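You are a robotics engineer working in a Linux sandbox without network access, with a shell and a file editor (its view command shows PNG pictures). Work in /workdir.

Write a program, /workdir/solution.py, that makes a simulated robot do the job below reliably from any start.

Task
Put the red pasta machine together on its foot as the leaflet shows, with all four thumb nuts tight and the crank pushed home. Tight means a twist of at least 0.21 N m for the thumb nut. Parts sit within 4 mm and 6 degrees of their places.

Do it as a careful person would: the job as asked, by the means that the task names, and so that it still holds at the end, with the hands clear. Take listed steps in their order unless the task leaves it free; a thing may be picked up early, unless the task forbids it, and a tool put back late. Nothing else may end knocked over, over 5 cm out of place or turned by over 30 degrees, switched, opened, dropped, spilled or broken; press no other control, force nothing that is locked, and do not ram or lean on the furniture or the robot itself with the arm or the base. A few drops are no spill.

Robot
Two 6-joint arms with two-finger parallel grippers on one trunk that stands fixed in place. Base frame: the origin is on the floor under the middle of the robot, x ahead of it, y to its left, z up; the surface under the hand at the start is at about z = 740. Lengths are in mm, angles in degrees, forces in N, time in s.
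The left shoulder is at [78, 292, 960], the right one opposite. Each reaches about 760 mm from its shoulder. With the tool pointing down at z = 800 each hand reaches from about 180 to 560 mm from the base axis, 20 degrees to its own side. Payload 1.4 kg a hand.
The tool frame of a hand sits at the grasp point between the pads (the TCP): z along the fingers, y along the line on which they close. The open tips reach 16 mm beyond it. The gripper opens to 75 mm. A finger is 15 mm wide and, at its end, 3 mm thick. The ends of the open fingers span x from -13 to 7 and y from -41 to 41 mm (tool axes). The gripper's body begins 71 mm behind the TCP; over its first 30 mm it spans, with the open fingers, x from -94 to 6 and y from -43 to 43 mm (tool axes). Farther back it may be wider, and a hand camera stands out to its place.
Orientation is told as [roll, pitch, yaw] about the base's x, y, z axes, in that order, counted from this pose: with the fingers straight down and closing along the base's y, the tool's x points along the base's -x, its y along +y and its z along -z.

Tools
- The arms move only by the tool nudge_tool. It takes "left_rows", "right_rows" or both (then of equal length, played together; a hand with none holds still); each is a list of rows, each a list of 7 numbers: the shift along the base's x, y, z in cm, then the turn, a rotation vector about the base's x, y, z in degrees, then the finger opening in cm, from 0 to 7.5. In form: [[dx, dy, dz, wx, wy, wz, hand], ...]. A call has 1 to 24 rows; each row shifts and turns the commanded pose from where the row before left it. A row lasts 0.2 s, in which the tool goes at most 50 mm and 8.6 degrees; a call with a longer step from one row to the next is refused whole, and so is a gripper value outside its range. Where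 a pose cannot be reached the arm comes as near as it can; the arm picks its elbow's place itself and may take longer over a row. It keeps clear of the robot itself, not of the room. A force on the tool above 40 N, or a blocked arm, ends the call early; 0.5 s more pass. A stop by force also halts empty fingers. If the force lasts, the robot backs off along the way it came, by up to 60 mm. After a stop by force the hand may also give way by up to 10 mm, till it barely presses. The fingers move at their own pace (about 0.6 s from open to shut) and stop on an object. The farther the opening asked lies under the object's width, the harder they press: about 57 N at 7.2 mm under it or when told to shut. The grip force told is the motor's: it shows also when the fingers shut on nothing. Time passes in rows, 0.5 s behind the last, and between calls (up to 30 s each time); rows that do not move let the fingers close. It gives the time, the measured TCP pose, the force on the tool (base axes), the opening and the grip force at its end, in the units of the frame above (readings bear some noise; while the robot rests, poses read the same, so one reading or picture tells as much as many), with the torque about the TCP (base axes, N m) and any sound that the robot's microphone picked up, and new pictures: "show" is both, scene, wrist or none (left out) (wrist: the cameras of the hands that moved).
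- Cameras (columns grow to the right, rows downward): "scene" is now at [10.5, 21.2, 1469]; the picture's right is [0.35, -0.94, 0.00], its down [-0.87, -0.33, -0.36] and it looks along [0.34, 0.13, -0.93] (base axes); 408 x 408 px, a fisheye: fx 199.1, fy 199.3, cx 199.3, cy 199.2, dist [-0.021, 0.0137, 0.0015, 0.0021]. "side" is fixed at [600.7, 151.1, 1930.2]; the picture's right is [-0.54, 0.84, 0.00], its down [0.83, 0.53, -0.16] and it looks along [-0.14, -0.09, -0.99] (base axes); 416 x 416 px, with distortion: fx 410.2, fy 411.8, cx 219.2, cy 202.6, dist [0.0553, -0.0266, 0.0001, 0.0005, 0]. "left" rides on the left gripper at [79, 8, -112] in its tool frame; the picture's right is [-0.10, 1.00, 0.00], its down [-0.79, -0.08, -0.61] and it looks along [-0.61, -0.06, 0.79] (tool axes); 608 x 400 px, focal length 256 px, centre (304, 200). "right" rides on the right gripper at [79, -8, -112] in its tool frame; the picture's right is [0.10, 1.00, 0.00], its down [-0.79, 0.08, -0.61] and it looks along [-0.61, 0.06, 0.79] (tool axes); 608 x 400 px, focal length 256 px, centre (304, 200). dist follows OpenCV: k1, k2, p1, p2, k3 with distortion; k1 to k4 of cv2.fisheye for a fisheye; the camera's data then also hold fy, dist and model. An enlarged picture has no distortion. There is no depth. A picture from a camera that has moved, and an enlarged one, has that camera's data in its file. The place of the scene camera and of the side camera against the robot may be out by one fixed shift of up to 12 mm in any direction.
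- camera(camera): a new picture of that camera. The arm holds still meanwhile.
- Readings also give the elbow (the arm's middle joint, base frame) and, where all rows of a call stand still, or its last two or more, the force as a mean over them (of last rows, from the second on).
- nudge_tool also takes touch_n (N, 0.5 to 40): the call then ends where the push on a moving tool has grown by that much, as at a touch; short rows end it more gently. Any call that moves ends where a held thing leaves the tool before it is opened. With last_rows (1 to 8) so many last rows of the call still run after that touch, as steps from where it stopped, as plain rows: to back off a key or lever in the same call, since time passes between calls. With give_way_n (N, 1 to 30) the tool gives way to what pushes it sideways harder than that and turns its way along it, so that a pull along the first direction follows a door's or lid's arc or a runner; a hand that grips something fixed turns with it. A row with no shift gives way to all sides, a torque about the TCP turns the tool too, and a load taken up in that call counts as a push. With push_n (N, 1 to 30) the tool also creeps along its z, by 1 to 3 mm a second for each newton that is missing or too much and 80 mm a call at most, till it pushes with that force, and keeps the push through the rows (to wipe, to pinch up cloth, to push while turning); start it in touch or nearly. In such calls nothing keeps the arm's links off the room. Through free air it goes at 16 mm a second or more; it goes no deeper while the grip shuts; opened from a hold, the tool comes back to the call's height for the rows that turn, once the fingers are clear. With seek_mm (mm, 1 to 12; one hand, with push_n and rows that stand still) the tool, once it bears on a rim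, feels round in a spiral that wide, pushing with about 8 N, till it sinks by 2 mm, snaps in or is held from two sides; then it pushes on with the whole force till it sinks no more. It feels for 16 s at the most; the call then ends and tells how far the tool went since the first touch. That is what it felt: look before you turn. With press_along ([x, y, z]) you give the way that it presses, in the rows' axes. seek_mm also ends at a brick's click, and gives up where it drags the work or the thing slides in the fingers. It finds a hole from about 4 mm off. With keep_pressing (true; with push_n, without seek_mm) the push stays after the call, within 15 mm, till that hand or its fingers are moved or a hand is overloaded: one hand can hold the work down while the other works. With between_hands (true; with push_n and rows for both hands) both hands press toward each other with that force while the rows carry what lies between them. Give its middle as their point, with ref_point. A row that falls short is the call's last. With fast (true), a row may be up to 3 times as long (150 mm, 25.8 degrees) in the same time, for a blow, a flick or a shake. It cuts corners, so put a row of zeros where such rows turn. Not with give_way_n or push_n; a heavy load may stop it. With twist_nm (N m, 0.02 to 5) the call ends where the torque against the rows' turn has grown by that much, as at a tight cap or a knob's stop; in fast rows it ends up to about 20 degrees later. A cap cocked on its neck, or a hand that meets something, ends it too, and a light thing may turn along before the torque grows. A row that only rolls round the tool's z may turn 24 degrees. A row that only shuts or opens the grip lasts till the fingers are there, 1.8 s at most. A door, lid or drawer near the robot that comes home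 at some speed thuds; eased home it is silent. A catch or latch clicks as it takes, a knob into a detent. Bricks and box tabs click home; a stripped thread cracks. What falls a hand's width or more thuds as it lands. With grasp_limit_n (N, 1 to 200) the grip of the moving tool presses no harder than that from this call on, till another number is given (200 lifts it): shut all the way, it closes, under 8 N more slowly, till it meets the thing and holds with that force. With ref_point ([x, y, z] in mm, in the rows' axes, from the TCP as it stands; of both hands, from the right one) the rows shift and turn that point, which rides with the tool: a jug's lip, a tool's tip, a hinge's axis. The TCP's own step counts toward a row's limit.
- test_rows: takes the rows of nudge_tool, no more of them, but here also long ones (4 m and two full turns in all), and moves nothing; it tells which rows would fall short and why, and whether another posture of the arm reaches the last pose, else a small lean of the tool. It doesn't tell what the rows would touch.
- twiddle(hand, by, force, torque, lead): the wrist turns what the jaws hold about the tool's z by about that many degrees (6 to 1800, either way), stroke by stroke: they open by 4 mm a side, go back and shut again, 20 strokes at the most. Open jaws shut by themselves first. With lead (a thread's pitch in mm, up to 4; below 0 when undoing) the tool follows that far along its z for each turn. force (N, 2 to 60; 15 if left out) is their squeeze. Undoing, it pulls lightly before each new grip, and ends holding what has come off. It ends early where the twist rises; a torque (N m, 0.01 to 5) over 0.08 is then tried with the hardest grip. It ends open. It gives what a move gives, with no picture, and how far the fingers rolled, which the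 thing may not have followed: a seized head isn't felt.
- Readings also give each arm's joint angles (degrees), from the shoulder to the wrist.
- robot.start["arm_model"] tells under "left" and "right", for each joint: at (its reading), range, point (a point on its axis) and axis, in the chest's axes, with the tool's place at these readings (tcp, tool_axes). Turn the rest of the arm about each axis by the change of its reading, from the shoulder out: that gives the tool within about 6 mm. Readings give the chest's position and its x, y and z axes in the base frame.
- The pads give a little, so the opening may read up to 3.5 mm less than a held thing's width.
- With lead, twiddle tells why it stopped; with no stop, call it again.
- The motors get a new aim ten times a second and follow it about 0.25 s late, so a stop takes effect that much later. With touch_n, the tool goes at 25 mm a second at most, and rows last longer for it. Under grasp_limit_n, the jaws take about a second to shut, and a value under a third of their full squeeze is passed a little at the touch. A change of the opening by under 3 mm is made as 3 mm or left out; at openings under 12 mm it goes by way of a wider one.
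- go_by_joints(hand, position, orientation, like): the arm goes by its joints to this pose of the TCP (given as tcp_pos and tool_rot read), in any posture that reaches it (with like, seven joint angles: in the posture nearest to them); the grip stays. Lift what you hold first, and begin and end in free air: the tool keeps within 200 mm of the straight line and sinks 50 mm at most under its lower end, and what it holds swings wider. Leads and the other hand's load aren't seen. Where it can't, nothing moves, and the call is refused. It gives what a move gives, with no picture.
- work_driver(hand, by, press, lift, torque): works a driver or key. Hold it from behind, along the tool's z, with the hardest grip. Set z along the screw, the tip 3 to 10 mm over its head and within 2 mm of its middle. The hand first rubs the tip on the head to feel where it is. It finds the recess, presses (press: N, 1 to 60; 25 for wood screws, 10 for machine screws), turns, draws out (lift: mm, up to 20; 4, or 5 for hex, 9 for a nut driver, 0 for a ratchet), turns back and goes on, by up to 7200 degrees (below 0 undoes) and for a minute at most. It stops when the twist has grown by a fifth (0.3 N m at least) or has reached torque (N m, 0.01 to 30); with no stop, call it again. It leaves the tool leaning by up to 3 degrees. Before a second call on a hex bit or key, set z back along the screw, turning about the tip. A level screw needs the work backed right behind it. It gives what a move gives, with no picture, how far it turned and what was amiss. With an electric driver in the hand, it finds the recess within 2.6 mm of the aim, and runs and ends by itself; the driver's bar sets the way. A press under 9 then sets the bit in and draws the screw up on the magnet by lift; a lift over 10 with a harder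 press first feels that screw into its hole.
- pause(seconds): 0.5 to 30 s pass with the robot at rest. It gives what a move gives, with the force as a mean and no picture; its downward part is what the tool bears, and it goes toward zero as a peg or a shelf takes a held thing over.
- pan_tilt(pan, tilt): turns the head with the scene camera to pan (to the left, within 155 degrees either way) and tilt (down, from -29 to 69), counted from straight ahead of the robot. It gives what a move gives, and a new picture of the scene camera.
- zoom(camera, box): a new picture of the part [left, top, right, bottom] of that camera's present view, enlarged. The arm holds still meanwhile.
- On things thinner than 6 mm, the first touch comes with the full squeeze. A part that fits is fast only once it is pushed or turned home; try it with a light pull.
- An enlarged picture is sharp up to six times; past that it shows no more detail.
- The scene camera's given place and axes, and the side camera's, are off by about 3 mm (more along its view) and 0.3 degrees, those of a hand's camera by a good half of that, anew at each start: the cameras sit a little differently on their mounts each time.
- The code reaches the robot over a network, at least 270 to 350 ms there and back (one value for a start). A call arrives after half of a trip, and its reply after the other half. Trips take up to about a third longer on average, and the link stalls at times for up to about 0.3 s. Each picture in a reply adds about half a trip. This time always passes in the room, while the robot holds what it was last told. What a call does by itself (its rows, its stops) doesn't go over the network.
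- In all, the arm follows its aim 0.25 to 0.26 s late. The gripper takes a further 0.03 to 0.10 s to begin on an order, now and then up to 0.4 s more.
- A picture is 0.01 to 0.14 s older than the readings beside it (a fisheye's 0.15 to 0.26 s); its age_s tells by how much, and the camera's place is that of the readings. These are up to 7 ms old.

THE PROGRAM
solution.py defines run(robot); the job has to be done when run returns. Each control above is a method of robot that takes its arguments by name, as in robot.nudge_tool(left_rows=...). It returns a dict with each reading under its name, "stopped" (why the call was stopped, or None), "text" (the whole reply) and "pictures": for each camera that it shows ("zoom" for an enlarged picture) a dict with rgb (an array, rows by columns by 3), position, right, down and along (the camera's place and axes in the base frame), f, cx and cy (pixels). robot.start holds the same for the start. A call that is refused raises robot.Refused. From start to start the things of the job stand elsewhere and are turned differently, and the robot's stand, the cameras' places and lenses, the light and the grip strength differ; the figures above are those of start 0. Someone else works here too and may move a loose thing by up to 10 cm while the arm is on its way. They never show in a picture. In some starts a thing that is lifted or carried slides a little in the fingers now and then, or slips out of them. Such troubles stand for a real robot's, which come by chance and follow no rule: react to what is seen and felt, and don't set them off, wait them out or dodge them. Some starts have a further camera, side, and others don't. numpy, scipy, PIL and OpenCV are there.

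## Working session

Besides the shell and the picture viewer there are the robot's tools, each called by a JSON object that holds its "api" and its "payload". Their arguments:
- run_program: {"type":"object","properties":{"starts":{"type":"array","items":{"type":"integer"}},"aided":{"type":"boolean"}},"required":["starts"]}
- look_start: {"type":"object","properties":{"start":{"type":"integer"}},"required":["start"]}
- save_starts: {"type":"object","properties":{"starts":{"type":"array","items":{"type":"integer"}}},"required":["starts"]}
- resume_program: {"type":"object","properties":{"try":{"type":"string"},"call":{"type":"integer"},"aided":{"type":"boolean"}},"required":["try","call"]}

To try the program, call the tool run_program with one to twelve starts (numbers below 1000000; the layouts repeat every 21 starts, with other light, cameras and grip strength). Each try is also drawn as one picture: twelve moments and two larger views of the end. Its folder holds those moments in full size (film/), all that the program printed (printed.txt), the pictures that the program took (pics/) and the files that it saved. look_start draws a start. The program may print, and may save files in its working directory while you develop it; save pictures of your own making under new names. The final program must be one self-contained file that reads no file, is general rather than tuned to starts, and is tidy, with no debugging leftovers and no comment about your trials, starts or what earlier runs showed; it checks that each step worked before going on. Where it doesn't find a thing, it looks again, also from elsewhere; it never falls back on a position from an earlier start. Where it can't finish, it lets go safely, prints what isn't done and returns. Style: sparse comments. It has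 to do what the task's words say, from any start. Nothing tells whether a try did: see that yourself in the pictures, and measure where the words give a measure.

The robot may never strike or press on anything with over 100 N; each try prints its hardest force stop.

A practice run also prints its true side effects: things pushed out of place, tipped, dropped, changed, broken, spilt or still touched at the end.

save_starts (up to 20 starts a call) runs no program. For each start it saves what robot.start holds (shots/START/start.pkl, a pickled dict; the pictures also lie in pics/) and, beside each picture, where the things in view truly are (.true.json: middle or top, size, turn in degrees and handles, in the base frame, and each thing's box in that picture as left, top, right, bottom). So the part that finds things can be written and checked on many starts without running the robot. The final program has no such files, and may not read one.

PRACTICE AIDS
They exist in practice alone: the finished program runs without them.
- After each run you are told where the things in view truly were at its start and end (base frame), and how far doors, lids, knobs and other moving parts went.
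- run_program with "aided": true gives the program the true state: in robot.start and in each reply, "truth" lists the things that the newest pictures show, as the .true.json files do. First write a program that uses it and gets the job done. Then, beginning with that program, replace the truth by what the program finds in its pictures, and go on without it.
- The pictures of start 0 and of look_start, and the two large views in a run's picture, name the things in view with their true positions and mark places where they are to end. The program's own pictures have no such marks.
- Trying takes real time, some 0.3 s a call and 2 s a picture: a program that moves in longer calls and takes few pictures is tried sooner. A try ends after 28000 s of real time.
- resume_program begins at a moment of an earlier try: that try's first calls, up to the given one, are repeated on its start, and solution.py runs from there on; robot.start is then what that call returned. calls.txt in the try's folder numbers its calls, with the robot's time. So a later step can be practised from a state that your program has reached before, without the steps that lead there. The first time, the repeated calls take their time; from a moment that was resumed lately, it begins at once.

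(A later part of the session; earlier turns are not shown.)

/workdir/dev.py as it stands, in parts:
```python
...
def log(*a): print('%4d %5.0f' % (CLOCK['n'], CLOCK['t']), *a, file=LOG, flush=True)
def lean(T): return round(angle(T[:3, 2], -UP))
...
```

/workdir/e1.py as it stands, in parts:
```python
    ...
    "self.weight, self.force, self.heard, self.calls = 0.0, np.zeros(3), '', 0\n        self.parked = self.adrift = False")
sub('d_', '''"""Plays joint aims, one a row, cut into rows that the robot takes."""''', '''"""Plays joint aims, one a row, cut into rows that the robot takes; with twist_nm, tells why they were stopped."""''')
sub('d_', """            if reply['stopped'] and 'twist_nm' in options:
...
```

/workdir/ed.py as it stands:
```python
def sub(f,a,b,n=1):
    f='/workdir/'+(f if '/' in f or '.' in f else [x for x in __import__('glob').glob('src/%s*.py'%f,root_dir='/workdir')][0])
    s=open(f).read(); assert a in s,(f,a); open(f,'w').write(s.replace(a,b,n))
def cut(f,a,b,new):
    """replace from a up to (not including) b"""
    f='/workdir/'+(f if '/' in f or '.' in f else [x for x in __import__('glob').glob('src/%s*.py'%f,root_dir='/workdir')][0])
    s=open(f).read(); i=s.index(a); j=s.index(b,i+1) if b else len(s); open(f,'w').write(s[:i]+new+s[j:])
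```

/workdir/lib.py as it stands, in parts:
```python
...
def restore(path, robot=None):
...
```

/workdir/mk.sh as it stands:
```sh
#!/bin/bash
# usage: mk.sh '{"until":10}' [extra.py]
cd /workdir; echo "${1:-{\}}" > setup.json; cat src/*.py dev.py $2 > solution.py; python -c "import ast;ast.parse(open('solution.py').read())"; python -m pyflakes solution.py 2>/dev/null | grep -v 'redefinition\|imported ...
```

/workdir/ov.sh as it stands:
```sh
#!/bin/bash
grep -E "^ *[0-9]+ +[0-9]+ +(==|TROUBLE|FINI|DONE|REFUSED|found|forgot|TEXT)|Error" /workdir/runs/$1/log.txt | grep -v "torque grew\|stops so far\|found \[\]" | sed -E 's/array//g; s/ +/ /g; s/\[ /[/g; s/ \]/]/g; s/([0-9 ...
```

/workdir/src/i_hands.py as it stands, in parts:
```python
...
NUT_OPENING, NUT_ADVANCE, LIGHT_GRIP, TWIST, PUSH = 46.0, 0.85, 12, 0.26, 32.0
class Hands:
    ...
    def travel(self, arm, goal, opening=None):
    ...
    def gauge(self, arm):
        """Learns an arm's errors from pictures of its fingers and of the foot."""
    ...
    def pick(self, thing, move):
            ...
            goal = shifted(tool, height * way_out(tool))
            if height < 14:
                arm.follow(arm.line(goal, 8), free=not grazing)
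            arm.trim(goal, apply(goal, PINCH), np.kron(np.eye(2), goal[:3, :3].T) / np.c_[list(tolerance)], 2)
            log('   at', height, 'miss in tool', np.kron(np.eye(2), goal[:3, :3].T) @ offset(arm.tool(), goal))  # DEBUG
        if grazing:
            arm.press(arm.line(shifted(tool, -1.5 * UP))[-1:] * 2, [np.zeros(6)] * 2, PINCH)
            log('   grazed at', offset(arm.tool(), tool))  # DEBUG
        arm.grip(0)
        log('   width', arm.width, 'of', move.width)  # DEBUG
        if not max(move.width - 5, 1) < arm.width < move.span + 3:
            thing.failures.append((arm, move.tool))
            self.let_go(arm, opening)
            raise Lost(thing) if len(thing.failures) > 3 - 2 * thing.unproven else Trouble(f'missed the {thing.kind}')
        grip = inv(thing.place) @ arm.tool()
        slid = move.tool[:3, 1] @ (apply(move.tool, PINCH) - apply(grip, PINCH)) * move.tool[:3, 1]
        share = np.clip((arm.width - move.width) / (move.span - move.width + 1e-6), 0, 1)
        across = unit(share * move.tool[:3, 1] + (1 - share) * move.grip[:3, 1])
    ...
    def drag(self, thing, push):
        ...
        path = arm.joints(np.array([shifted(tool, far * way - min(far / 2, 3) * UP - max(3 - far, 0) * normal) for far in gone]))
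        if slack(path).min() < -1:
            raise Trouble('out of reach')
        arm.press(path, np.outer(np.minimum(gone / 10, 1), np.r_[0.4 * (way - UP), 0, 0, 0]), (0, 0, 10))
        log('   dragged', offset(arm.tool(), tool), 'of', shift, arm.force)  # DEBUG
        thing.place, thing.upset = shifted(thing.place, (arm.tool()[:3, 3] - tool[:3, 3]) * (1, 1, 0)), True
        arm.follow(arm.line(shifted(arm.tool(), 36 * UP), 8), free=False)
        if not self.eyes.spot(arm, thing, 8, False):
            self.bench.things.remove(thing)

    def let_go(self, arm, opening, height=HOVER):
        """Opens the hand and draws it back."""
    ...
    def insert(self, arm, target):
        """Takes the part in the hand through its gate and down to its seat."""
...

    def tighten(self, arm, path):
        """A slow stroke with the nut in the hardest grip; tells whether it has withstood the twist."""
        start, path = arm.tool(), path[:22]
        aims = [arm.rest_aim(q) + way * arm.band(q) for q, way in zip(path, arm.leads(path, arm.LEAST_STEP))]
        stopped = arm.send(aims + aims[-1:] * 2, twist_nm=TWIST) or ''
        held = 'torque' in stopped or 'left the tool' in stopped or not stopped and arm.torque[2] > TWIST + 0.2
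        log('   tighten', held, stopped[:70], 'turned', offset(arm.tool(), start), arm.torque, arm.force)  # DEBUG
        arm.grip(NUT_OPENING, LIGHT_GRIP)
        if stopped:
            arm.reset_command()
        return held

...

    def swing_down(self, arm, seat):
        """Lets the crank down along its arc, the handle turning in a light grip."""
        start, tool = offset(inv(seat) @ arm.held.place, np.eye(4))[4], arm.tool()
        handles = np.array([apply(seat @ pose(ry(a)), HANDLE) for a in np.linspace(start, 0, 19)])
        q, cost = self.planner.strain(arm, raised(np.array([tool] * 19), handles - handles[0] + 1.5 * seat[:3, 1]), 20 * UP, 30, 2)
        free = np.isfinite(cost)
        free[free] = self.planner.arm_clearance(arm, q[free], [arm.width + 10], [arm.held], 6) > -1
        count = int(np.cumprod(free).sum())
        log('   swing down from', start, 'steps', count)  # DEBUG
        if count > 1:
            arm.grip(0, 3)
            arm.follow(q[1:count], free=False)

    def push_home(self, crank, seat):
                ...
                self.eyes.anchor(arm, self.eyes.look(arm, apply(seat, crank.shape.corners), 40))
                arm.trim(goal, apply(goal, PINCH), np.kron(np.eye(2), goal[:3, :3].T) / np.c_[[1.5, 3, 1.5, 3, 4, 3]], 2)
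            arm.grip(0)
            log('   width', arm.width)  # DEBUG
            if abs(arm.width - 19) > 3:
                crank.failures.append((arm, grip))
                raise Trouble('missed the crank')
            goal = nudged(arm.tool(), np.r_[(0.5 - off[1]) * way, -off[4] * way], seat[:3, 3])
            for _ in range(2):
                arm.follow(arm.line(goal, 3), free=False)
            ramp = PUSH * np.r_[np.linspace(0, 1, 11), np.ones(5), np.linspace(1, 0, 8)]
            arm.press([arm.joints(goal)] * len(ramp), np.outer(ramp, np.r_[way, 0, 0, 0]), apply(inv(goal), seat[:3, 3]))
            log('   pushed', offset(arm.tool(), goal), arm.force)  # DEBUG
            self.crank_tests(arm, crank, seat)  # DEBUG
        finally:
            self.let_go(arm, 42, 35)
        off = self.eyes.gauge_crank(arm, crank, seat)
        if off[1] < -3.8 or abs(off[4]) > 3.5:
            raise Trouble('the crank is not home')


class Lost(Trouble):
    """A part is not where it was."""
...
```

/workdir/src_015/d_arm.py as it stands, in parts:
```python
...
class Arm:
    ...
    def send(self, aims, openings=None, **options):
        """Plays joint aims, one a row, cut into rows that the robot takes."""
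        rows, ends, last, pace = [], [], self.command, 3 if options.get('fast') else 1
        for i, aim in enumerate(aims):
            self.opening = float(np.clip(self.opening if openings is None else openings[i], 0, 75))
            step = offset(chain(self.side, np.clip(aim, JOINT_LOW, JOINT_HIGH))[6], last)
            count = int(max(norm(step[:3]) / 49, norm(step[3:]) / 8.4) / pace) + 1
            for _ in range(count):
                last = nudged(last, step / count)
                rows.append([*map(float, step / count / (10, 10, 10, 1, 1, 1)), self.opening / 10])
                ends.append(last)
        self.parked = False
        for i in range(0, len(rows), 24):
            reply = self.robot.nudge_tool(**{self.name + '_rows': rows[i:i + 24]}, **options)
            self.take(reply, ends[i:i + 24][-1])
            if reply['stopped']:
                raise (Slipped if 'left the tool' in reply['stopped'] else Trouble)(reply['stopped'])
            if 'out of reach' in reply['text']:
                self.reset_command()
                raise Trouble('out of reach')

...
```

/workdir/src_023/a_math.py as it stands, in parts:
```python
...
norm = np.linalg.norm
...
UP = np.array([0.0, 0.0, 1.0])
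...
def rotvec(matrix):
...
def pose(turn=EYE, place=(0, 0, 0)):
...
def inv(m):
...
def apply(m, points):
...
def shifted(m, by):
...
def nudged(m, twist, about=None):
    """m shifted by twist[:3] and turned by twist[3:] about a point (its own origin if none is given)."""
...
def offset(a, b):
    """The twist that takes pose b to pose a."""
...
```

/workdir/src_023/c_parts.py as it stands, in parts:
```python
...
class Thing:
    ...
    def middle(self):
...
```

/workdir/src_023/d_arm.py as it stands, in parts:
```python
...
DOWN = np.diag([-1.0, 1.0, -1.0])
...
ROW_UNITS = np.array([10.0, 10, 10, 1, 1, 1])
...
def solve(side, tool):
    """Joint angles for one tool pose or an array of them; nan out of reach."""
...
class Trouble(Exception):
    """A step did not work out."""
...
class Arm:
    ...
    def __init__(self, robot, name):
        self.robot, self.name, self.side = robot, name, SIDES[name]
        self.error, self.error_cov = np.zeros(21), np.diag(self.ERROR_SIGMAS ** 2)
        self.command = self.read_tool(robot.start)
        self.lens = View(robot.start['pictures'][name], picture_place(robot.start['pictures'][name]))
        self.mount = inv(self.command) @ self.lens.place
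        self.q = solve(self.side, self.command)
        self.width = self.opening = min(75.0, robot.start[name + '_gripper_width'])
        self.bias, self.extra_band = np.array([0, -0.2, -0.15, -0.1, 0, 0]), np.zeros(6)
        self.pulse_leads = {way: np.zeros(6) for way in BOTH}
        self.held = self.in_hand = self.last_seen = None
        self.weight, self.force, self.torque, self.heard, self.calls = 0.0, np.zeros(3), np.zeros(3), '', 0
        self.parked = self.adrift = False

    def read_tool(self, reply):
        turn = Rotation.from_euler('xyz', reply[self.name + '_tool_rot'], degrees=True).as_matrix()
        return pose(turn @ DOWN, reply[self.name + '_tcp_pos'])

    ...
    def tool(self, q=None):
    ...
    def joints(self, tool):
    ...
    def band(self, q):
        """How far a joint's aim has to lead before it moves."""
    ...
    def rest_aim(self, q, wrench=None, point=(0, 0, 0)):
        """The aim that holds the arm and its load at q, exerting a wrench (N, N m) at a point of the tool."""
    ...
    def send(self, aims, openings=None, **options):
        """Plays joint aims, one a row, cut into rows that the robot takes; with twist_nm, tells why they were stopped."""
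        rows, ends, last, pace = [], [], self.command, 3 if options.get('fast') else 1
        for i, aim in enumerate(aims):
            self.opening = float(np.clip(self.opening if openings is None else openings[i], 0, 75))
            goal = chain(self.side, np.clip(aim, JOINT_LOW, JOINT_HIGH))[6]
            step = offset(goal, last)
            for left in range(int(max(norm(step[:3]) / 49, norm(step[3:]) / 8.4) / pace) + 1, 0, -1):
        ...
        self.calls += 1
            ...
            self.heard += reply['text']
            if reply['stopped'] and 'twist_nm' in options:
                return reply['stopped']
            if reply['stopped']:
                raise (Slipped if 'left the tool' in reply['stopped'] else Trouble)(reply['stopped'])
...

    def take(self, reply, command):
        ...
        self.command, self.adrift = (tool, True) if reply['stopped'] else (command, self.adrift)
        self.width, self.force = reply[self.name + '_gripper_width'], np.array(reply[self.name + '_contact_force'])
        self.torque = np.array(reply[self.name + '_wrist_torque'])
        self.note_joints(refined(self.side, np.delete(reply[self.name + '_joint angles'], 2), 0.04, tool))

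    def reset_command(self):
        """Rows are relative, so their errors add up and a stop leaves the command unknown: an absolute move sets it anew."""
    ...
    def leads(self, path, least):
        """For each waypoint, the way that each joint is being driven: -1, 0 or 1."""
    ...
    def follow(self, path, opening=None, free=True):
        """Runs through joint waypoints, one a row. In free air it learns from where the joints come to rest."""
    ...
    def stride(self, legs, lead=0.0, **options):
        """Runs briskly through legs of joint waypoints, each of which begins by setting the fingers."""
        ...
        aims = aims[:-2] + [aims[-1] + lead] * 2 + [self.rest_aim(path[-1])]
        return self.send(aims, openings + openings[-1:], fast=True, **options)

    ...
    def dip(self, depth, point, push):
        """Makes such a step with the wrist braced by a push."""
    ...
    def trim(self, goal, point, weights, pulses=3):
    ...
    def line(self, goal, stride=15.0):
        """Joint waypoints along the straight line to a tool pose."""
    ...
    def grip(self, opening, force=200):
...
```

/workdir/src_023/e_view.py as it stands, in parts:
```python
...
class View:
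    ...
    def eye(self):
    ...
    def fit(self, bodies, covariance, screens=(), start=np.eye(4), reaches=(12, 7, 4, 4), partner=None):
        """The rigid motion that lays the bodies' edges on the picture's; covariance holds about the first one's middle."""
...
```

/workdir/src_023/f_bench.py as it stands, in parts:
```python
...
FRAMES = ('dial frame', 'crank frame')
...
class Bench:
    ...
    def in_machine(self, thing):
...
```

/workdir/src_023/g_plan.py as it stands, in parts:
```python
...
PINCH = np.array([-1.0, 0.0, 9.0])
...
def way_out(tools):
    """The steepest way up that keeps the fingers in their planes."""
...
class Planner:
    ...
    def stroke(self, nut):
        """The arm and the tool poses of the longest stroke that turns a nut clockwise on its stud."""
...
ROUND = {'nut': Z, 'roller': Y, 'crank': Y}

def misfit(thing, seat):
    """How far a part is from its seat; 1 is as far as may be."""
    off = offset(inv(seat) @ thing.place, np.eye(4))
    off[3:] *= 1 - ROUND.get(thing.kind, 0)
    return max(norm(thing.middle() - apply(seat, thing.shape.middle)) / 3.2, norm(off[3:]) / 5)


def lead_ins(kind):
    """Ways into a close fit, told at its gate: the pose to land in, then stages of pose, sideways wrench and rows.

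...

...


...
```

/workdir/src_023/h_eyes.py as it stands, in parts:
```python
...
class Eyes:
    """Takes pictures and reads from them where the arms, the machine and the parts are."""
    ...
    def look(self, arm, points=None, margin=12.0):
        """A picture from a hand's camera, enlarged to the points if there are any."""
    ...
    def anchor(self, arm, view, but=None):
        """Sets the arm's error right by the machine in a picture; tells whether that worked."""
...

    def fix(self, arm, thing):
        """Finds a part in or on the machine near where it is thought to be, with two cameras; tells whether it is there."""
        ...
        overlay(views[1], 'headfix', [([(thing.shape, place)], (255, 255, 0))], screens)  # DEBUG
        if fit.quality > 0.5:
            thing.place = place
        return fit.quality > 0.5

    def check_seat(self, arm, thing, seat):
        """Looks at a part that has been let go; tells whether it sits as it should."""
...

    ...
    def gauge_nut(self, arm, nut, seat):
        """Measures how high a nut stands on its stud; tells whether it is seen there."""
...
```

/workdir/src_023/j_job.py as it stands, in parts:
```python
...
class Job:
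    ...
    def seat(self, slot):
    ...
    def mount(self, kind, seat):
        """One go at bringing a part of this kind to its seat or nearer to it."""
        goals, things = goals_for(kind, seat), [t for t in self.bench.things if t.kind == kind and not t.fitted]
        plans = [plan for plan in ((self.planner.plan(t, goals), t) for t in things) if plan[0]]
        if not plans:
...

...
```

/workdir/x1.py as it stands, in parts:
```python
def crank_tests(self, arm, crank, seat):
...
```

```bash
cd /workdir && python - <<'E'
from ed import *
cut('i_', '    def tighten(self, arm, path):', '    def swing_down', '''    def twists(self, arm, nut, path):
        """Makes a stroke in short steps, and yields the twist about the nut's axis after each."""
        aims = [arm.rest_aim(q) + way * arm.band(q) for q, way in zip(path, arm.leads(path, arm.LEAST_STEP))]
        for i in range(2, min(len(path), 23), 2):
            arm.send([aims[i - 1], aims[i], aims[i]])
            yield arm.torque[2] + np.cross((arm.tool() - nut.place)[:3, 3], arm.force)[2] / 1000

    def tighten(self, arm, nut, path, idle, firm):
        """A stroke with the hardest grip; counts on the steps in a row in which the nut withstands the twist."""
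        try:
            for twist, friction in zip(self.twists(arm, nut, path), idle):
                firm = (firm + 1) * (twist - friction > TWIST)
                log('    twist %.2f idle %.2f' % (twist, friction))  # DEBUG
                if firm > 1:
                    break
        except Slipped:
            firm += 1
        arm.grip(NUT_OPENING, LIGHT_GRIP)
        if arm.adrift:
            arm.reset_command()
        return firm

    def screw_down(self, nut, seat):
        """Runs a nut down its stud with a light grip, then with the hardest till it is tight.

        The joints' friction shows in the twist, so a stroke with open fingers is made first to tell it."""
        nut.place = shifted(seat, (nut.place - seat)[2, 3] * UP)
        arm, tools = self.planner.stroke(nut)
        log('== screw', arm.name, 'lean', lean(tools[0]), 'range', 6 * (len(tools) - 1))  # DEBUG
        self.gauge(arm)
        self.travel(arm, arm.joints(shifted(tools[0], 24 * way_out(tools[0]))), NUT_OPENING)
        self.eyes.anchor(arm, self.eyes.look(arm), nut)
        arm.follow(arm.line(tools[0], 8))
        tools, turns, every = inv(nut.place) @ tools, (len(tools) - 1) / 60, 3 + (len(tools) > 28)
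        lead, idle, firm, seen = np.zeros(6), [], 0, True
        try:
            for count in range(int(18 / turns)):
                if count % 3 == 0 or idle or not seen:
                    seen = self.eyes.gauge_nut(arm, nut, seat)
                    goal = nut.place @ tools[0]
                    arm.trim(goal, apply(goal, PINCH), np.kron(np.eye(2), goal[:3, :3].T) / np.c_[[2, 3, 2, 4, 5, 20]], 2)
                height, path = (nut.place - seat)[2, 3], arm.joints(nut.place @ tools)
                log('   height %.2f' % height)  # DEBUG
                legs = []
                if idle or not seen:
                    arm.grip(0)
                    if abs(arm.width - 26) > 4:
                        nut.failures.append((arm, tools[0]))
                        raise Trouble('missed the nut') if seen or len(nut.failures) < 3 else Lost(nut)
                if idle:
                    firm = self.tighten(arm, nut, path, idle, firm)
                    if firm > 1 and height < 2:
                        return
                elif height < 0.4 or count * turns > 12:
                    arm.grip(NUT_OPENING)
                    idle = list(self.twists(arm, nut, path))
                else:
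                    legs = [(path[::-every][-2::-1], 0)]
                last = len(path) - 1 if legs else np.argmin(norm(path - arm.q, axis=1))
                arm.stride(legs + [(path[:max(last, 1):every][::-1], NUT_OPENING)], lead, grasp_limit_n=LIGHT_GRIP)
                lead = np.clip(lead + 0.6 * (path[0] - arm.q), -2, 2)
                nut.place = shifted(nut.place, -min(NUT_ADVANCE * turns, height) * UP)
            raise Trouble('the nut does not get tight')
        finally:
            self.let_go(arm, NUT_OPENING, 30)

''')
sub('i_', "            self.crank_tests(arm, crank, seat)  # DEBUG\n", "")
sub('i_', "        arm.grip(0)\n        log('   width', arm.width, 'of', move.width)", """        for _ in range(2):
            above = (apply(arm.tool(), PINCH) - apply(tool, PINCH))[2]
            if above > 3:
                arm.dip(above, PINCH, 0.5)
                log('   dipped from', above, 'to', offset(arm.tool(), tool))  # DEBUG
        arm.grip(0)
        log('   width', arm.width, 'of', move.width)""")
sub('d_', '''cut into rows that the robot takes; with twist_nm, tells why they were stopped."""''', '''cut into rows that the robot takes."""''')
sub('d_', """            if reply['stopped'] and 'twist_nm' in options:
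                return reply['stopped']
""", "")
sub('d_', "        return self.send(aims, openings + openings[-1:], fast=True, **options)", "        self.send(aims, openings + openings[-1:], fast=True, **options)")
cut('g_', 'def misfit(', 'def lead_ins', '''def misfit(thing, seat):
    """How far a part is from its seat; 1 is as far as may be. Studs and pins leave it little room sideways."""
    turn = rotvec(inv(seat) @ thing.place) * (1 - ROUND.get(thing.kind, 0))
    off = thing.middle() - apply(seat, thing.shape.middle)
    sideways = 5.5 if thing.kind in (*FRAMES, 'yoke', 'hopper') else 3.2
    return max(norm(off / (sideways, sideways, 3.2 if off[2] > 0 else 6)), norm(turn) / 5)


''')
sub('j_', """                self.bench.things.remove(thing)
                self.hands.let_go(arm, max(arm.opening, 30))
""", """                place = thing.place
                self.hands.let_go(arm, max(arm.opening, 30))
                if not self.eyes.find_fallen(arm, thing, place):
                    self.bench.things.remove(thing)
""")
sub('h_', "    def check_seat(", '''    def find_fallen(self, arm, thing, place):
        """Looks for a part that has left the hand over the machine; tells whether it lies there."""
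        for fall in (3, 15, 30, 50, 75):
            thing.place = shifted(place, -fall * UP)
            if self.bench.in_machine(thing) and self.fix(arm, thing, 0.6):
                return True
        return False

    def check_seat(''')
sub('h_', "    def fix(self, arm, thing):", "    def fix(self, arm, thing, least=0.5):")
sub('h_', """        if fit.quality > 0.5:
            thing.place = place
        return fit.quality > 0.5
""", """        if fit.quality > least:
            thing.place = place
        return fit.quality > least
""")
E
grep -n "heard" src/*.py; grep -n "def rotvec" -A4 src/a_math.py; cat src/a_math.py | head -30; grep -h "  fix " runs/02[0-3]*/log.txt | awk '{print $(NF-2)}' | sort -n | uniq -c | tr '\n' ' '
```

```text
src/d_arm.py:109:        self.weight, self.force, self.torque, self.heard, self.calls = 0.0, np.zeros(3), np.zeros(3), '', 0
src/d_arm.py:198:        self.parked, self.heard = False, ''
src/d_arm.py:202:            self.heard += reply['text']
25:def rotvec(matrix):
26-    return np.degrees(Rotation.from_matrix(matrix[:3, :3]).as_rotvec())
27-
28-
29-def rx(a):
"""Puts the red pasta machine together as the leaflet shows (mm, degrees, N)."""
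import collections
import copy
import itertools

import cv2
import numpy as np
from scipy.sparse.csgraph import dijkstra
from scipy.spatial import ConvexHull
from scipy.spatial.transform import Rotation

cv2.setNumThreads(1)
norm = np.linalg.norm
EYE = np.eye(3)
UP = np.array([0.0, 0.0, 1.0])
TABLE_Z = 740.0


# ---------------------------------------------------------------- poses

def rot(vector):
    return cv2.Rodrigues(np.radians(np.asarray(vector, float)))[0]


def rotvec(matrix):
    return np.degrees(Rotation.from_matrix(matrix[:3, :3]).as_rotvec())


def rx(a):
    return rot((a, 0, 0))
      1 0.72       2 0.78       2 0.79       3 0.80       9 0.81       9 0.82      12 0.83      10 0.84      10 0.85      11 0.86      15 0.87       6 0.88       1 0.89 
```

```bash
cd /workdir && python - <<'E'
from ed import *
sub('d_', "self.weight, self.force, self.torque, self.heard, self.calls = 0.0, np.zeros(3), np.zeros(3), '', 0", "self.weight, self.force, self.torque, self.calls = 0.0, np.zeros(3), np.zeros(3), 0")
sub('d_', "        self.parked, self.heard = False, ''\n", "        self.parked = False\n")
sub('d_', "            self.heard += reply['text']\n", "")
sub('g_', """    return max(norm(off / (sideways, sideways, 3.2 if off[2] > 0 else 6)), norm(turn) / 5)
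""", """    upright = 6 if off[2] < 0 else 9.5 if thing.kind == 'nut' else 3.2
    return max(norm(off / (sideways, sideways, upright)), norm(turn) / 5)
""")
sub('j_', """        plans = [plan for plan in""", """        for thing, goal in itertools.product(filter(self.bench.in_machine, things), goals):
            if misfit(thing, goal.seat) < 1:
                thing.place, thing.fitted, self.placed = shifted(goal.seat, 6 * UP * (kind == 'nut')), True, thing
                return
        plans = [plan for plan in""")
E
cat > full.sh <<'E'
./mk.sh '{"secs":5200,"troubles":25}'
E
bash full.sh; rm -rf src_024; cp -r src src_024; grep -n "== nut" -A3 runs/023_start64/log.txt | head -5 | cut -c1-200
```

```text
242: 222   444 == nut right from [ 543.18 -170.34  748.49] to [472.27  78.43 882.  ] cost 9.9 final 1 rough 0 gap 9 lean 36 36 slant [0. 0. 0.] pinch [ 0.  0. 12.] [-0.26  0.97  0.  ]
243- 222   444       cpu 2.3
244- 223   448    reset moved [-0.05  0.05 -0.1   0.06 -0.05  0.07]
245- 224   452   travel left 14 rows; miss [ 0.04  0.09 -0.33 -0.04  0.27 -0.12] [1.04 0.87 1.44] bias [-0.08 -0.5  -0.05 -0.23 -0.15 -0.05]
--
```

```bash
cd /workdir && export OMP_NUM_THREADS=1 OPENBLAS_NUM_THREADS=1 && ls runs/023_start64/ck_* | tr '\n' ' ' && cat > t_mock.py <<'E'
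from lib import *
def log(*a): print(*a)
class R:
    class Refused(Exception): pass
    def reply(s, name):
        a = A[name]; T = s.T[name]; q = solve(a.side, T)
        return {name+'_tool_rot': Rotation.from_matrix(T[:3,:3]@DOWN).as_euler('xyz',degrees=True), name+'_tcp_pos': T[:3,3], name+'_gripper_width': max(s.w, 27), name+'_contact_force': [0,0,0],
                name+'_wrist_torque': [0,0,0.1+0.4*(s.w<1 and s.n>60)], name+'_joint angles': np.insert(q,2,0), 'text': '', 'stopped': None}
    def nudge_tool(s, **k):
        name = 'left' if 'left_rows' in k else 'right'; s.n += 1
        for r in k[name+'_rows']: s.T[name] = nudged(s.T[name], np.array(r[:6])*ROW_UNITS); s.w = r[6]*10
        return s.reply(name)
    def go_by_joints(s, hand, position, orientation, like):
        s.T[hand] = pose(Rotation.from_euler('xyz', orientation, degrees=True).as_matrix()@DOWN, position); return s.reply(hand)
r = R(); r.n = 0; r.w = 75
job = restore(sys.argv[1], r); A = {a.name: a for a in job.arms}; r.T = {a.name: a.command for a in job.arms}
Eyes.gauge_nut = Eyes.anchor = Eyes.look = lambda *a, **k: True
job.hands.gauged = set(job.arms)
print(job.placed and job.placed.kind, job.to_do[0]); job.hands.screw_down(job.placed, job.seat(job.to_do[0]))
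t = job.placed; t.fitted = False; job.placed = None; job.mount('nut', job.seat(job.to_do[0])); print(job.placed is t)
for t in job.bench.things:
    if t.fitted: print(t.kind, misfit(t, t.place))
E
grep -n CHECKPOINT runs/023_start64/log.txt | tail -8
```

```text
runs/023_start64/ck_0011.pk runs/023_start64/ck_0030.pk runs/023_start64/ck_0057.pk runs/023_start64/ck_0072.pk runs/023_start64/ck_0099.pk runs/023_start64/ck_0125.pk runs/023_start64/ck_0154.pk runs/023_start64/ck_0172.pk runs/023_start64/ck_0197.pk runs/023_start64/ck_0222.pk runs/023_start64/ck_0247.pk runs/023_start64/ck_0316.pk runs/023_start64/ck_0353.pk runs/023_start64/ck_0400.pk runs/023_start64/ck_0422.pk 210: 197   399 CHECKPOINT 16
240: 222   444 CHECKPOINT 15
277: 247   491 CHECKPOINT 15
338: 316   719 CHECKPOINT 14
393: 353   781 CHECKPOINT 14
446: 400   946 CHECKPOINT 13
474: 422   986 CHECKPOINT 12
476: 422   986 CHECKPOINT 12
```

```bash
cd /workdir && export OMP_NUM_THREADS=1 OPENBLAS_NUM_THREADS=1 && python t_mock.py runs/023_start64/ck_0247.pk 2>&1 | grep -v pulse | cut -c1-100 | tail -40
```

```text
  travel left 13 rows; miss [-0.08 -0.51 -0.05 -0.23 -0.14 -0.05] [ 1.26 -0.44  4.24] bias [-0.06 -0
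   height 6.35
   height 6.00
   height 5.64
   height 5.29
   height 4.94
   height 4.58
   height 4.23
   height 3.87
   height 3.52
   height 3.16
   height 2.81
   height 2.46
   height 2.10
   height 1.75
   height 1.39
   height 1.04
   height 0.69
   height 0.33
   height 0.00
    twist 0.10 idle 0.10
    twist 0.10 idle 0.10
    twist 0.10 idle 0.10
    twist 0.10 idle 0.10
    twist 0.10 idle 0.10
    twist 0.10 idle 0.10
    twist 0.10 idle 0.10
    twist 0.10 idle 0.10
    twist 0.10 idle 0.10
    twist 0.10 idle 0.10
    twist 0.10 idle 0.10
   height 0.00
    twist 0.50 idle 0.10
    twist 0.50 idle 0.10
True
yoke 0.0
crank frame 0.0
yoke 0.0
nut 0.0
dial frame 0.0
```

{"api": "run_program", "payload": {"starts": [22,27,23,33]}}

```text
start 22: the program ran to its end; ended at 641 s after 293 calls; force stops 0; side effects: none; picture: runs/024_start22/film.png
truly, at the start (base frame, mm): dial side frame middle [535.0, 146.0, 771.0], turned 53.0 degrees; crank side frame middle [673.0, -126.0, 771.0], turned 91.0 degrees; dough chute middle [353.0, 65.0, 758.0], turned -5.0 degrees; scraper middle [420.0, -238.0, 755.0], turned -97.0 degrees; steel roller middle [300.0, -356.0, 758.0], turned 89.0 degrees; yoke middle [529.0, 265.0, 760.0], turned 98.0 degrees; scraper middle [490.0, -287.0, 753.0], turned -62.0 degrees; steel roller middle [373.0, -232.0, 760.0], turned -97.0 degrees; yoke middle [552.0, 345.0, 760.0], turned -66.0 degrees; brass bearing middle [375.0, 414.0, 755.0], turned -71.0 degrees; brass bearing middle [530.0, 468.0, 755.0], turned -51.0 degrees; brass bearing middle [315.0, 162.0, 755.0], turned -176.0 degrees; brass bearing middle [470.0, 420.0, 755.0], turned -119.0 degrees; hopper middle [373.0, 273.0, 758.0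], turned -87.0 degrees; crank middle [431.0, -453.0, 750.0], turned -95.0 degrees; thumb nut middle [542.0, -163.0, 748.0], turned 79.0 degrees
truly, at the end (base frame, mm): dial side frame middle [514.0, 94.0, 819.0], turned -90.0 degrees; crank side frame middle [515.0, -94.0, 819.0], turned -90.0 degrees; dough chute middle [319.0, 355.0, 758.0], turned 12.0 degrees; scraper middle [420.0, -238.0, 755.0], turned -97.0 degrees; steel roller middle [300.0, -356.0, 758.0], turned 89.0 degrees; yoke middle [529.0, 265.0, 760.0], turned 98.0 degrees; scraper middle [490.0, -287.0, 753.0], turned -62.0 degrees; steel roller middle [373.0, -232.0, 760.0], turned -97.0 degrees; yoke middle [471.0, 391.0, 760.0], turned -68.0 degrees; brass bearing middle [304.0, 58.0, 755.0], turned -180.0 degrees; brass bearing middle [530.0, 468.0, 755.0], turned -51.0 degrees; brass bearing middle [315.0, 162.0, 755.0], turned -176.0 degrees; brass bearing middle [427.0, 325.0, 747.0], turned 91.0 degrees; hopper middle [379.0, 225.0, 758.0], turned 151.0 degrees; crank middle [431.0, -453.0, 750.0], turned -95.0 degrees; thumb nut middle [542.0, -163.0, 748.0], turned 79.0 degrees
<run_path>.Trouble: out of reach
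left 17 calls 293 sim 641 real 953 cpu 81

start 27: the program ran to its end; ended at 2560 s after 1163 calls; force stops 6, the hardest at 40 N; side effects: none; picture: runs/024_start27/film.png
truly, at the start (base frame, mm): dial side frame middle [524.0, 119.0, 771.0], turned 172.0 degrees; crank side frame middle [687.0, -300.0, 771.0], turned -95.0 degrees; dough chute middle [356.0, -1.0, 758.0], turned 83.0 degrees; scraper middle [700.0, -177.0, 747.0], turned -93.0 degrees; steel roller middle [328.0, -281.0, 760.0], turned -88.0 degrees; yoke middle [532.0, 239.0, 760.0], turned -108.0 degrees; scraper middle [519.0, -247.0, 747.0], turned 90.0 degrees; steel roller middle [381.0, -279.0, 760.0], turned -88.0 degrees; yoke middle [496.0, 483.0, 760.0], turned 90.0 degrees; brass bearing middle [352.0, 155.0, 755.0], turned -83.0 degrees; brass bearing middle [472.0, 382.0, 755.0], turned -154.0 degrees; brass bearing middle [335.0, 306.0, 755.0], turned 140.0 degrees; brass bearing middle [546.0, 306.0, 755.0], turned 12.0 degrees; hopper middle [415.0, 200.0, 758.0], turned -87.0 degrees; crank middle [442.0, -514.0, 750.0], turned -104.0 degrees; thumb nut middle [629.0, -212.0, 748.0], turned -3.0 degrees
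truly, at the end (base frame, mm): dial side frame middle [516.0, 43.0, 819.0], turned -91.0 degrees; crank side frame middle [515.0, -143.0, 819.0], turned -90.0 degrees; dough chute middle [516.0, -49.0, 806.0], turned -90.0 degrees; scraper middle [529.0, -50.0, 835.0], turned 90.0 degrees; steel roller middle [502.0, -51.0, 856.0], turned -90.0 degrees; yoke middle [515.0, -138.0, 870.0], turned 90.0 degrees; scraper middle [502.0, -49.0, 835.0], turned 90.0 degrees; steel roller middle [529.0, -51.0, 856.0], turned 90.0 degrees; yoke middle [514.0, 37.0, 870.0], turned 89.0 degrees; brass bearing middle [528.0, -137.0, 855.0], turned -90.0 degrees; brass bearing middle [502.0, 37.0, 855.0], turned -91.0 degrees; brass bearing middle [529.0, 37.0, 855.0], turned 89.0 degrees; brass bearing middle [502.0, -137.0, 855.0], turned 90.0 degrees; hopper middle [514.0, -51.0, 892.0], turned -90.0 degrees; crank middle [515.0, -181.0, 787.0], turned -90.0 degrees; thumb nut middle [472.0, -137.0, 890.0], turned 8.0 degrees
left 0 calls 1163 sim 2560 real 3745 cpu 129

start 23: the program ran to its end; ended at 2713 s after 1231 calls; force stops 1, the hardest at 40 N; side effects: none; picture: runs/024_start23/film.png
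truly, at the start (base frame, mm): dial side frame middle [504.0, 65.0, 771.0], turned -137.0 degrees; crank side frame middle [683.0, -541.0, 771.0], turned 62.0 degrees; dough chute middle [369.0, -78.0, 758.0], turned -103.0 degrees; scraper middle [736.0, -225.0, 747.0], turned -144.0 degrees; steel roller middle [318.0, -445.0, 760.0], turned -74.0 degrees; yoke middle [566.0, 344.0, 760.0], turned 61.0 degrees; scraper middle [476.0, -209.0, 747.0], turned -180.0 degrees; steel roller middle [388.0, -350.0, 760.0], turned -90.0 degrees; yoke middle [402.0, 430.0, 760.0], turned -86.0 degrees; brass bearing middle [594.0, 95.0, 755.0], turned 95.0 degrees; brass bearing middle [442.0, 263.0, 755.0], turned -93.0 degrees; brass bearing middle [571.0, 278.0, 755.0], turned -98.0 degrees; brass bearing middle [417.0, 42.0, 755.0], turned -128.0 degrees; hopper middle [328.0, 132.0, 758.0], turned 77.0 degrees; crank middle [515.0, -572.0, 750.0], turned -56.0 degrees; thumb nut middle [593.0, -395.0, 748.0], turned 173.0 degrees
truly, at the end (base frame, mm): dial side frame middle [515.0, -8.0, 819.0], turned -90.0 degrees; crank side frame middle [515.0, -193.0, 819.0], turned -91.0 degrees; dough chute middle [515.0, -100.0, 806.0], turned -90.0 degrees; scraper middle [529.0, -100.0, 835.0], turned -90.0 degrees; steel roller middle [501.0, -100.0, 856.0], turned 90.0 degrees; yoke middle [516.0, -187.0, 870.0], turned -90.0 degrees; scraper middle [501.0, -100.0, 835.0], turned -90.0 degrees; steel roller middle [529.0, -99.0, 856.0], turned -90.0 degrees; yoke middle [514.0, -13.0, 870.0], turned 89.0 degrees; brass bearing middle [501.0, -13.0, 855.0], turned 90.0 degrees; brass bearing middle [529.0, -13.0, 855.0], turned -90.0 degrees; brass bearing middle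 [501.0, -186.0, 855.0], turned 90.0 degrees; brass bearing middle [529.0, -187.0, 855.0], turned -90.0 degrees; hopper middle [515.0, -100.0, 892.0], turned 90.0 degrees; crank middle [515.0, -231.0, 787.0], turned -90.0 degrees; thumb nut middle [558.0, -187.0, 890.0], turned 163.0 degrees
left 0 calls 1231 sim 2713 real 4457 cpu 168

start 33: the program ran to its end; ended at 2724 s after 1246 calls; force stops 1, the hardest at 45 N; side effects: none; picture: runs/024_start33/film.png
truly, at the start (base frame, mm): dial side frame middle [503.0, 174.0, 771.0], turned 95.0 degrees; crank side frame middle [564.0, -430.0, 771.0], turned -157.0 degrees; dough chute middle [377.0, 50.0, 758.0], turned -112.0 degrees; scraper middle [709.0, -140.0, 747.0], turned 165.0 degrees; steel roller middle [342.0, -328.0, 760.0], turned 87.0 degrees; yoke middle [555.0, 492.0, 760.0], turned -64.0 degrees; scraper middle [466.0, -201.0, 755.0], turned -82.0 degrees; steel roller middle [383.0, -213.0, 760.0], turned -82.0 degrees; yoke middle [558.0, 317.0, 760.0], turned -95.0 degrees; brass bearing middle [604.0, 193.0, 755.0], turned -22.0 degrees; brass bearing middle [567.0, 401.0, 755.0], turned -177.0 degrees; brass bearing middle [399.0, 217.0, 755.0], turned 8.0 degrees; brass bearing middle [391.0, 506.0, 755.0], turned 138.0 degrees; hopper middle [403.0, 348.0, 758.0], turned -94.0 degrees; crank middle [444.0, -381.0, 750.0], turned -90.0 degrees; thumb nut middle [704.0, 20.0, 748.0], turned -141.0 degrees
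truly, at the end (base frame, mm): dial side frame middle [514.0, 143.0, 819.0], turned -90.0 degrees; crank side frame middle [514.0, -43.0, 819.0], turned -90.0 degrees; dough chute middle [515.0, 50.0, 806.0], turned -90.0 degrees; scraper middle [501.0, 49.0, 835.0], turned 90.0 degrees; steel roller middle [500.0, 50.0, 856.0], turned -90.0 degrees; yoke middle [514.0, 136.0, 870.0], turned -89.0 degrees; scraper middle [527.0, 50.0, 835.0], turned -90.0 degrees; steel roller middle [527.0, 50.0, 856.0], turned 90.0 degrees; yoke middle [514.0, -38.0, 870.0], turned -90.0 degrees; brass bearing middle [501.0, 137.0, 855.0], turned 90.0 degrees; brass bearing middle [501.0, -37.0, 855.0], turned 90.0 degrees; brass bearing middle [527.0, 137.0, 855.0], turned 90.0 degrees; brass bearing middle [527.0, -37.0, 855.0], turned 90.0 degrees; hopper middle [514.0, 50.0, 892.0], turned -90.0 degrees; crank middle [513.0, -81.0, 787.0], turned -90.0 degrees; thumb nut middle [472.0, -37.0, 890.0], turned -115.0 degrees
left 0 calls 1246 sim 2724 real 4239 cpu 143
```

```bash
cd /workdir && ./ov.sh 024_start22 | head -70
```

```text
 11 10 == dial frame left from [537 144 770] to [333 -55 740] cost 10 final 0 lean 18 18
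 34 76 == dial frame left from [328 -50 771] to [515 85 788] cost 5 final 1 lean 18 18
 59 126 == crank frame right from [674 -127 770] to [324 -497 740] cost 10 final 0 lean 36 36
 84 187 == crank frame right from [328 -501 771] to [515 -88 788] cost 3 final 1 lean 18 18
 113 248 == chute left from [355 63 757] to [515 -1 794] cost 11 final 1 lean 36 36
 145 326 TROUBLE the chute is not seen in the hand
 152 349 == hopper left from [374 271 757] to [380 225 740] cost 7 final 0 lean 0 0
 168 388 == bearing left from [377 412 754] to [330 -50 740] cost 5 final 0 lean 0 0
 182 418 TROUBLE missed the bearing
 182 418 == bearing left from [376 425 752] to [330 -50 740] cost 5 final 0 lean 1 0
 197 448 TROUBLE missed the bearing
 197 448 == bearing left from [374 430 752] to [305 50 740] cost 6 final 0 lean 18 18
 213 486 == bearing left from [472 419 755] to [330 -50 740] cost 5 final 0 lean 0 0
 228 520 TROUBLE missed the bearing
 228 520 == bearing left from [469 425 753] to [305 -50 740] cost 5 final 0 lean 0 0
 230 528 TROUBLE the bearing is not as it seemed
 230 528 == bearing left from [478 445 746] to [430 340 747] cost 17 final 0 lean 1 0
 252 578 == yoke left from [554 344 760] to [330 -25 740] cost 5 final 0 lean 18 18
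 256 591 TROUBLE the yoke is gone
 267 602 forgot bearing [303 51 755] 0 0
 267 602 forgot chute [307 374 744] 0 0
 267 602 found [('yoke', ([474 , 388, 760]), ([0, 0, 1])), ('bearing', ([306, 57, 754]), ([0, -0, 1])), ('chute', ([323 , 352, 757
 267 602 == chute left from [323 352 757] to [515 -1 794] cost 12 final 1 lean 36 36
 268 613 TEXT None ["left hand out of reach, approached as far as the arm can: row 14 (row 14: the arm would meet the robot's body
 269 614 TROUBLE out of reach
 269 614 == chute left from [323 352 757] to [515 -1 794] cost 12 final 1 lean 36 36
 270 615 TEXT None ["left hand out of reach, approached as far as the arm can: row 1 (row 1: the arm would meet the robot's body; 
 271 616 TROUBLE out of reach
 271 616 == chute left from [323 352 757] to [515 -1 794] cost 12 final 1 lean 36 36
 272 617 TEXT None ["left hand out of reach, approached as far as the arm can: row 1 (row 1: the arm would meet the robot's body; 
 273 618 TROUBLE out of reach
 273 618 == chute left from [323 352 757] to [515 -1 794] cost 12 final 1 lean 36 36
 274 620 TEXT None ["left hand out of reach, approached as far as the arm can: row 1 (row 1: the arm would meet the robot's body; 
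 275 621 TROUBLE out of reach
 275 621 == chute left from [323 352 757] to [515 -1 794] cost 12 final 1 lean 36 36
 276 622 TEXT None ["left hand out of reach, approached as far as the arm can: row 1 (row 1: the arm would meet the robot's body; 
 277 623 TROUBLE out of reach
 277 623 == chute left from [323 352 757] to [515 -1 794] cost 12 final 1 lean 36 36
 278 624 TEXT None ["left hand out of reach, approached as far as the arm can: row 1 (row 1: the arm would meet the robot's body; 
 279 625 TROUBLE out of reach
 279 625 == chute left from [323 352 757] to [515 -1 794] cost 12 final 1 lean 36 36
 280 626 TEXT None ["left hand out of reach, approached as far as the arm can: row 1 (row 1: the arm would meet the robot's body; 
 281 627 TROUBLE out of reach
 281 627 == chute left from [323 352 757] to [515 -1 794] cost 12 final 1 lean 36 36
 282 628 TEXT None ["left hand out of reach, approached as far as the arm can: row 1 (row 1: the arm would meet the robot's body; 
 283 630 TROUBLE out of reach
 283 630 == chute left from [323 352 757] to [515 -1 794] cost 12 final 1 lean 36 36
 284 631 TEXT None ["left hand out of reach, approached as far as the arm can: row 1 (row 1: the arm would meet the robot's body; 
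 285 632 TROUBLE out of reach
 285 632 == chute left from [323 352 757] to [515 -1 794] cost 12 final 1 lean 36 36
 286 633 TEXT None ["left hand out of reach, approached as far as the arm can: row 1 (row 1: the arm would meet the robot's body; 
 287 634 TROUBLE out of reach
 287 634 == chute left from [323 352 757] to [515 -1 794] cost 12 final 1 lean 36 36
 288 635 TEXT None ["left hand out of reach, approached as far as the arm can: row 1 (row 1: the arm would meet the robot's body; 
 289 636 TROUBLE out of reach
 289 636 == chute left from [323 352 757] to [515 -1 794] cost 12 final 1 lean 36 36
 290 638 TEXT None ["left hand out of reach, approached as far as the arm can: row 1 (row 1: the arm would meet the robot's body; 
 291 639 TROUBLE out of reach
 291 639 == chute left from [323 352 757] to [515 -1 794] cost 12 final 1 lean 36 36
 292 640 TEXT None ["left hand out of reach, approached as far as the arm can: row 1 (row 1: the arm would meet the robot's body; 
 293 641 TROUBLE out of reach
```

View /workdir/runs/024_start27/film.png

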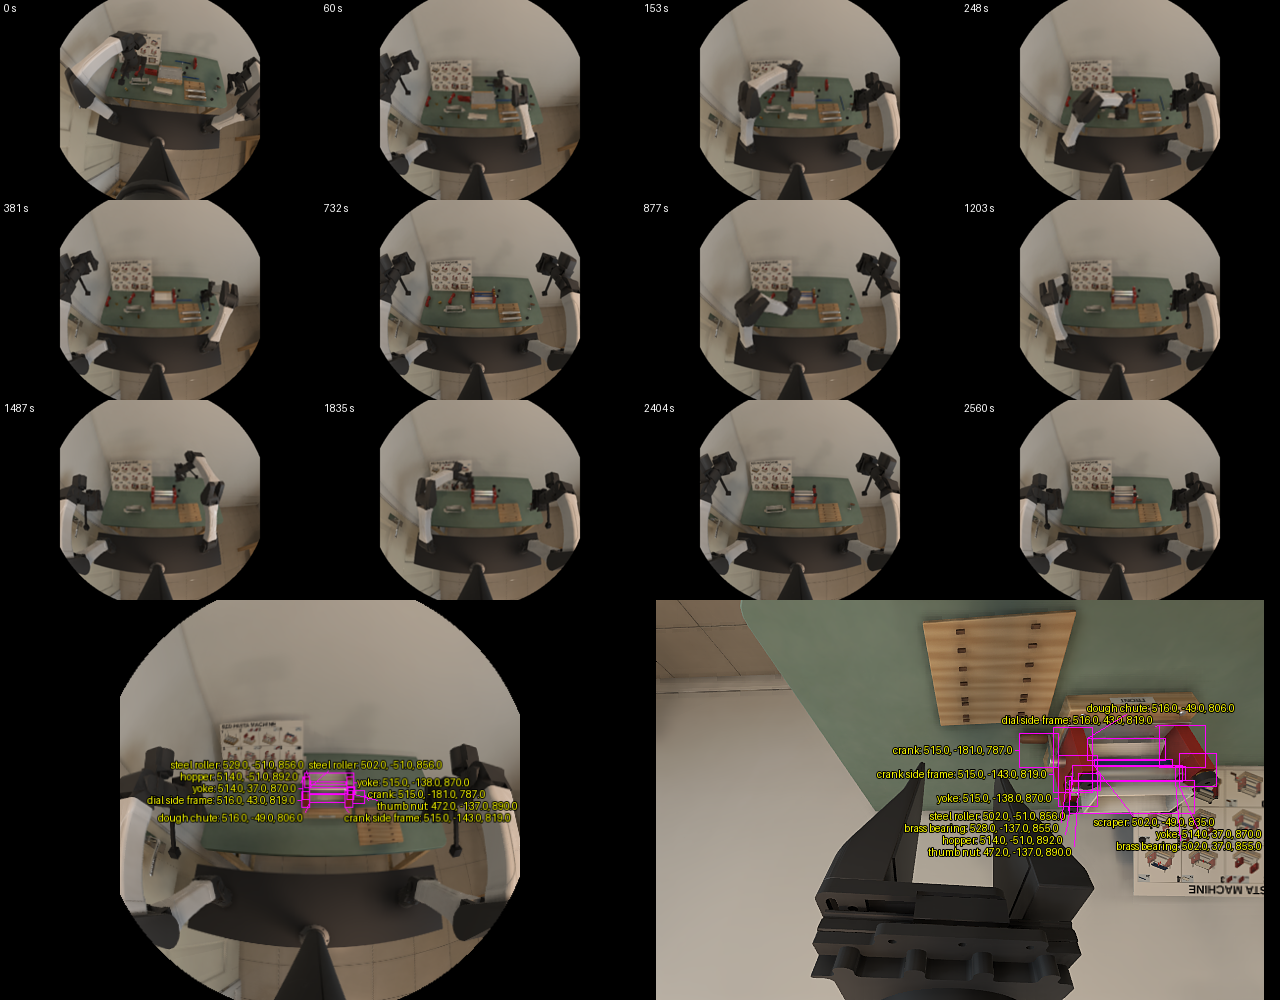

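```bash
cd /workdir && ./ov.sh 024_start27 | sed -E 's/ cost.*//' | cut -c1-105
```

```text
 11 10 == scraper right from [699 -176 747] to [480 -425 740]
 37 82 == dial frame left from [523 119 770] to [513 37 788]
 77 172 == crank frame right from [685 -300 770] to [512 -136 788]
 104 228 == chute left from [356 0 757] to [355 25 740]
 121 267 == chute right from [355 22 757] to [513 -49 794]
 130 287 TEXT stopped in row 6 (right hand): the held thing left the tool
 130 287 TROUBLE stopped in row 6 (right hand): the held thing left the tool
 145 305 found [('chute', ([362, 23, 757]), ([0, 0 , 1]))] missing []
 145 305 == chute right from [362 23 757] to [513 -49 794]
 174 366 == scraper right from [478 -423 747] to [526 -49 828]
 215 454 == scraper right from [518 -245 747] to [499 -49 828]
 247 513 == bearing right from [352 156 755] to [526 -136 840]
 275 565 == bearing left from [335 307 754] to [527 37 840]
 299 612 == bearing left from [546 306 755] to [305 100 740]
 316 652 == bearing right from [304 101 755] to [499 -136 840]
 339 698 == bearing left from [472 383 755] to [330 300 740]
 348 718 TEXT stopped in row 7 (left hand): the held thing left the tool
 348 718 TROUBLE stopped in row 7 (left hand): the held thing left the tool
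 362 732 forgot yoke [497 484 760] 0 0
 362 732 found [('yoke', ([495, 479, 760]), ([-0, 0, 1]))] missing ['bearing']
 362 732 found [('bearing', ([487, 348, 751]), ([-1, 0, -0]))] missing []
 362 732 == bearing left from [487 348 751] to [297 337 751]
 376 769 == bearing left from [304 349 751] to [297 337 751]
 383 781 TEXT stopped in row 5 (left hand): the held thing left the tool
 383 781 TROUBLE stopped in row 5 (left hand): the held thing left the tool
 396 792 found [('bearing', ([319, 345 , 755]), ([0, -0, 1]))] missing []
 396 792 == bearing left from [319 345 755] to [500 37 840]
 398 802 TROUBLE the bearing is not as it seemed
 398 802 == bearing left from [318 355 752] to [297 337 751]
 411 825 == bearing left from [304 350 751] to [297 312 751]
 424 846 == bearing left from [303 324 751] to [500 37 840]
 470 924 == roller right from [379 -277 760] to [526 -49 856]
 511 1000 == roller right from [327 -279 760] to [499 -49 856]
 564 1085 == yoke left from [532 240 760] to [305 150 740]
 582 1127 == yoke right from [303 151 760] to [512 -136 850]
 604 1177 == yoke left from [495 479 760] to [330 425 740]
 621 1215 == yoke left from [330 424 760] to [513 37 850]
 652 1275 == nut right from [562 -552 748] to [555 -136 882]
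 680 1329 == screw right lean 45 range 144
 688 1353 TEXT stopped in row 14 (right hand): the force on the tool passed its limit at 40 N (the readin
 690 1357 TROUBLE stopped in row 14 (right hand): the force on the tool passed its limit at 40 N (the rea
 690 1357 == screw right lean 45 range 144
 720 1476 TEXT stopped in row 14 (right hand): the force on the tool passed its limit at 40 N (the readin
 722 1480 TROUBLE stopped in row 14 (right hand): the force on the tool passed its limit at 40 N (the rea
 722 1480 == screw right lean 45 range 144
 757 1558 == nut right from [325 -436 748] to [330 0 740]
 774 1595 == nut left from [328 0 748] to [556 37 882]
 796 1639 == screw left lean 54 range 114
 835 1801 TEXT stopped in row 12 (left hand): the force on the tool passed its limit at 40 N (the reading
 837 1805 TROUBLE stopped in row 12 (left hand): the force on the tool passed its limit at 40 N (the read
 837 1805 == screw left lean 54 range 114
 866 1853 == nut right from [627 -211 748] to [469 -136 882]
 906 1922 == screw right lean 9 range 192
 952 2058 == nut right from [560 -184 748] to [470 37 882]
 974 2098 == screw left lean 36 range 138
 988 2148 TEXT stopped in row 15 (left hand): the force on the tool passed its limit at 40 N (the reading
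 990 2152 TROUBLE stopped in row 15 (left hand): the force on the tool passed its limit at 40 N (the read
 990 2152 == screw left lean 36 range 144
 999 2178 TEXT stopped in row 14 (left hand): the force on the tool passed its limit at 40 N (the reading
1001 2182 TROUBLE stopped in row 14 (left hand): the force on the tool passed its limit at 40 N (the read
1001 2182 == screw left lean 36 range 144
1010 2203 TEXT stopped in row 14 (left hand): the force on the tool passed its limit at 40 N (the reading
1012 2207 TROUBLE stopped in row 14 (left hand): the force on the tool passed its limit at 40 N (the read
1012 2207 == screw left lean 36 range 144
1062 2356 == hopper right from [415 201 757] to [513 -49 873]
1076 2384 TEXT stopped in row 7 (right hand): the held thing left the tool
1076 2384 TROUBLE stopped in row 7 (right hand): the held thing left the tool
1092 2404 forgot crank [439 -513 749] 0 0
1092 2404 found [('crank', ([436, -516, 749]), ([1 , -0 , 0])), ('hopper', ([412, 197, 757]), ([-0, 0 , 1
1092 2404 == hopper right from [412 197 757] to [513 -49 873]
1119 2464 == crank right from [436 -516 749] to [512 -159 818]
1141 2513 == push right [0 0 -0] [-6 70 69 57 19 70]
1163 2560 FINISHED
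```

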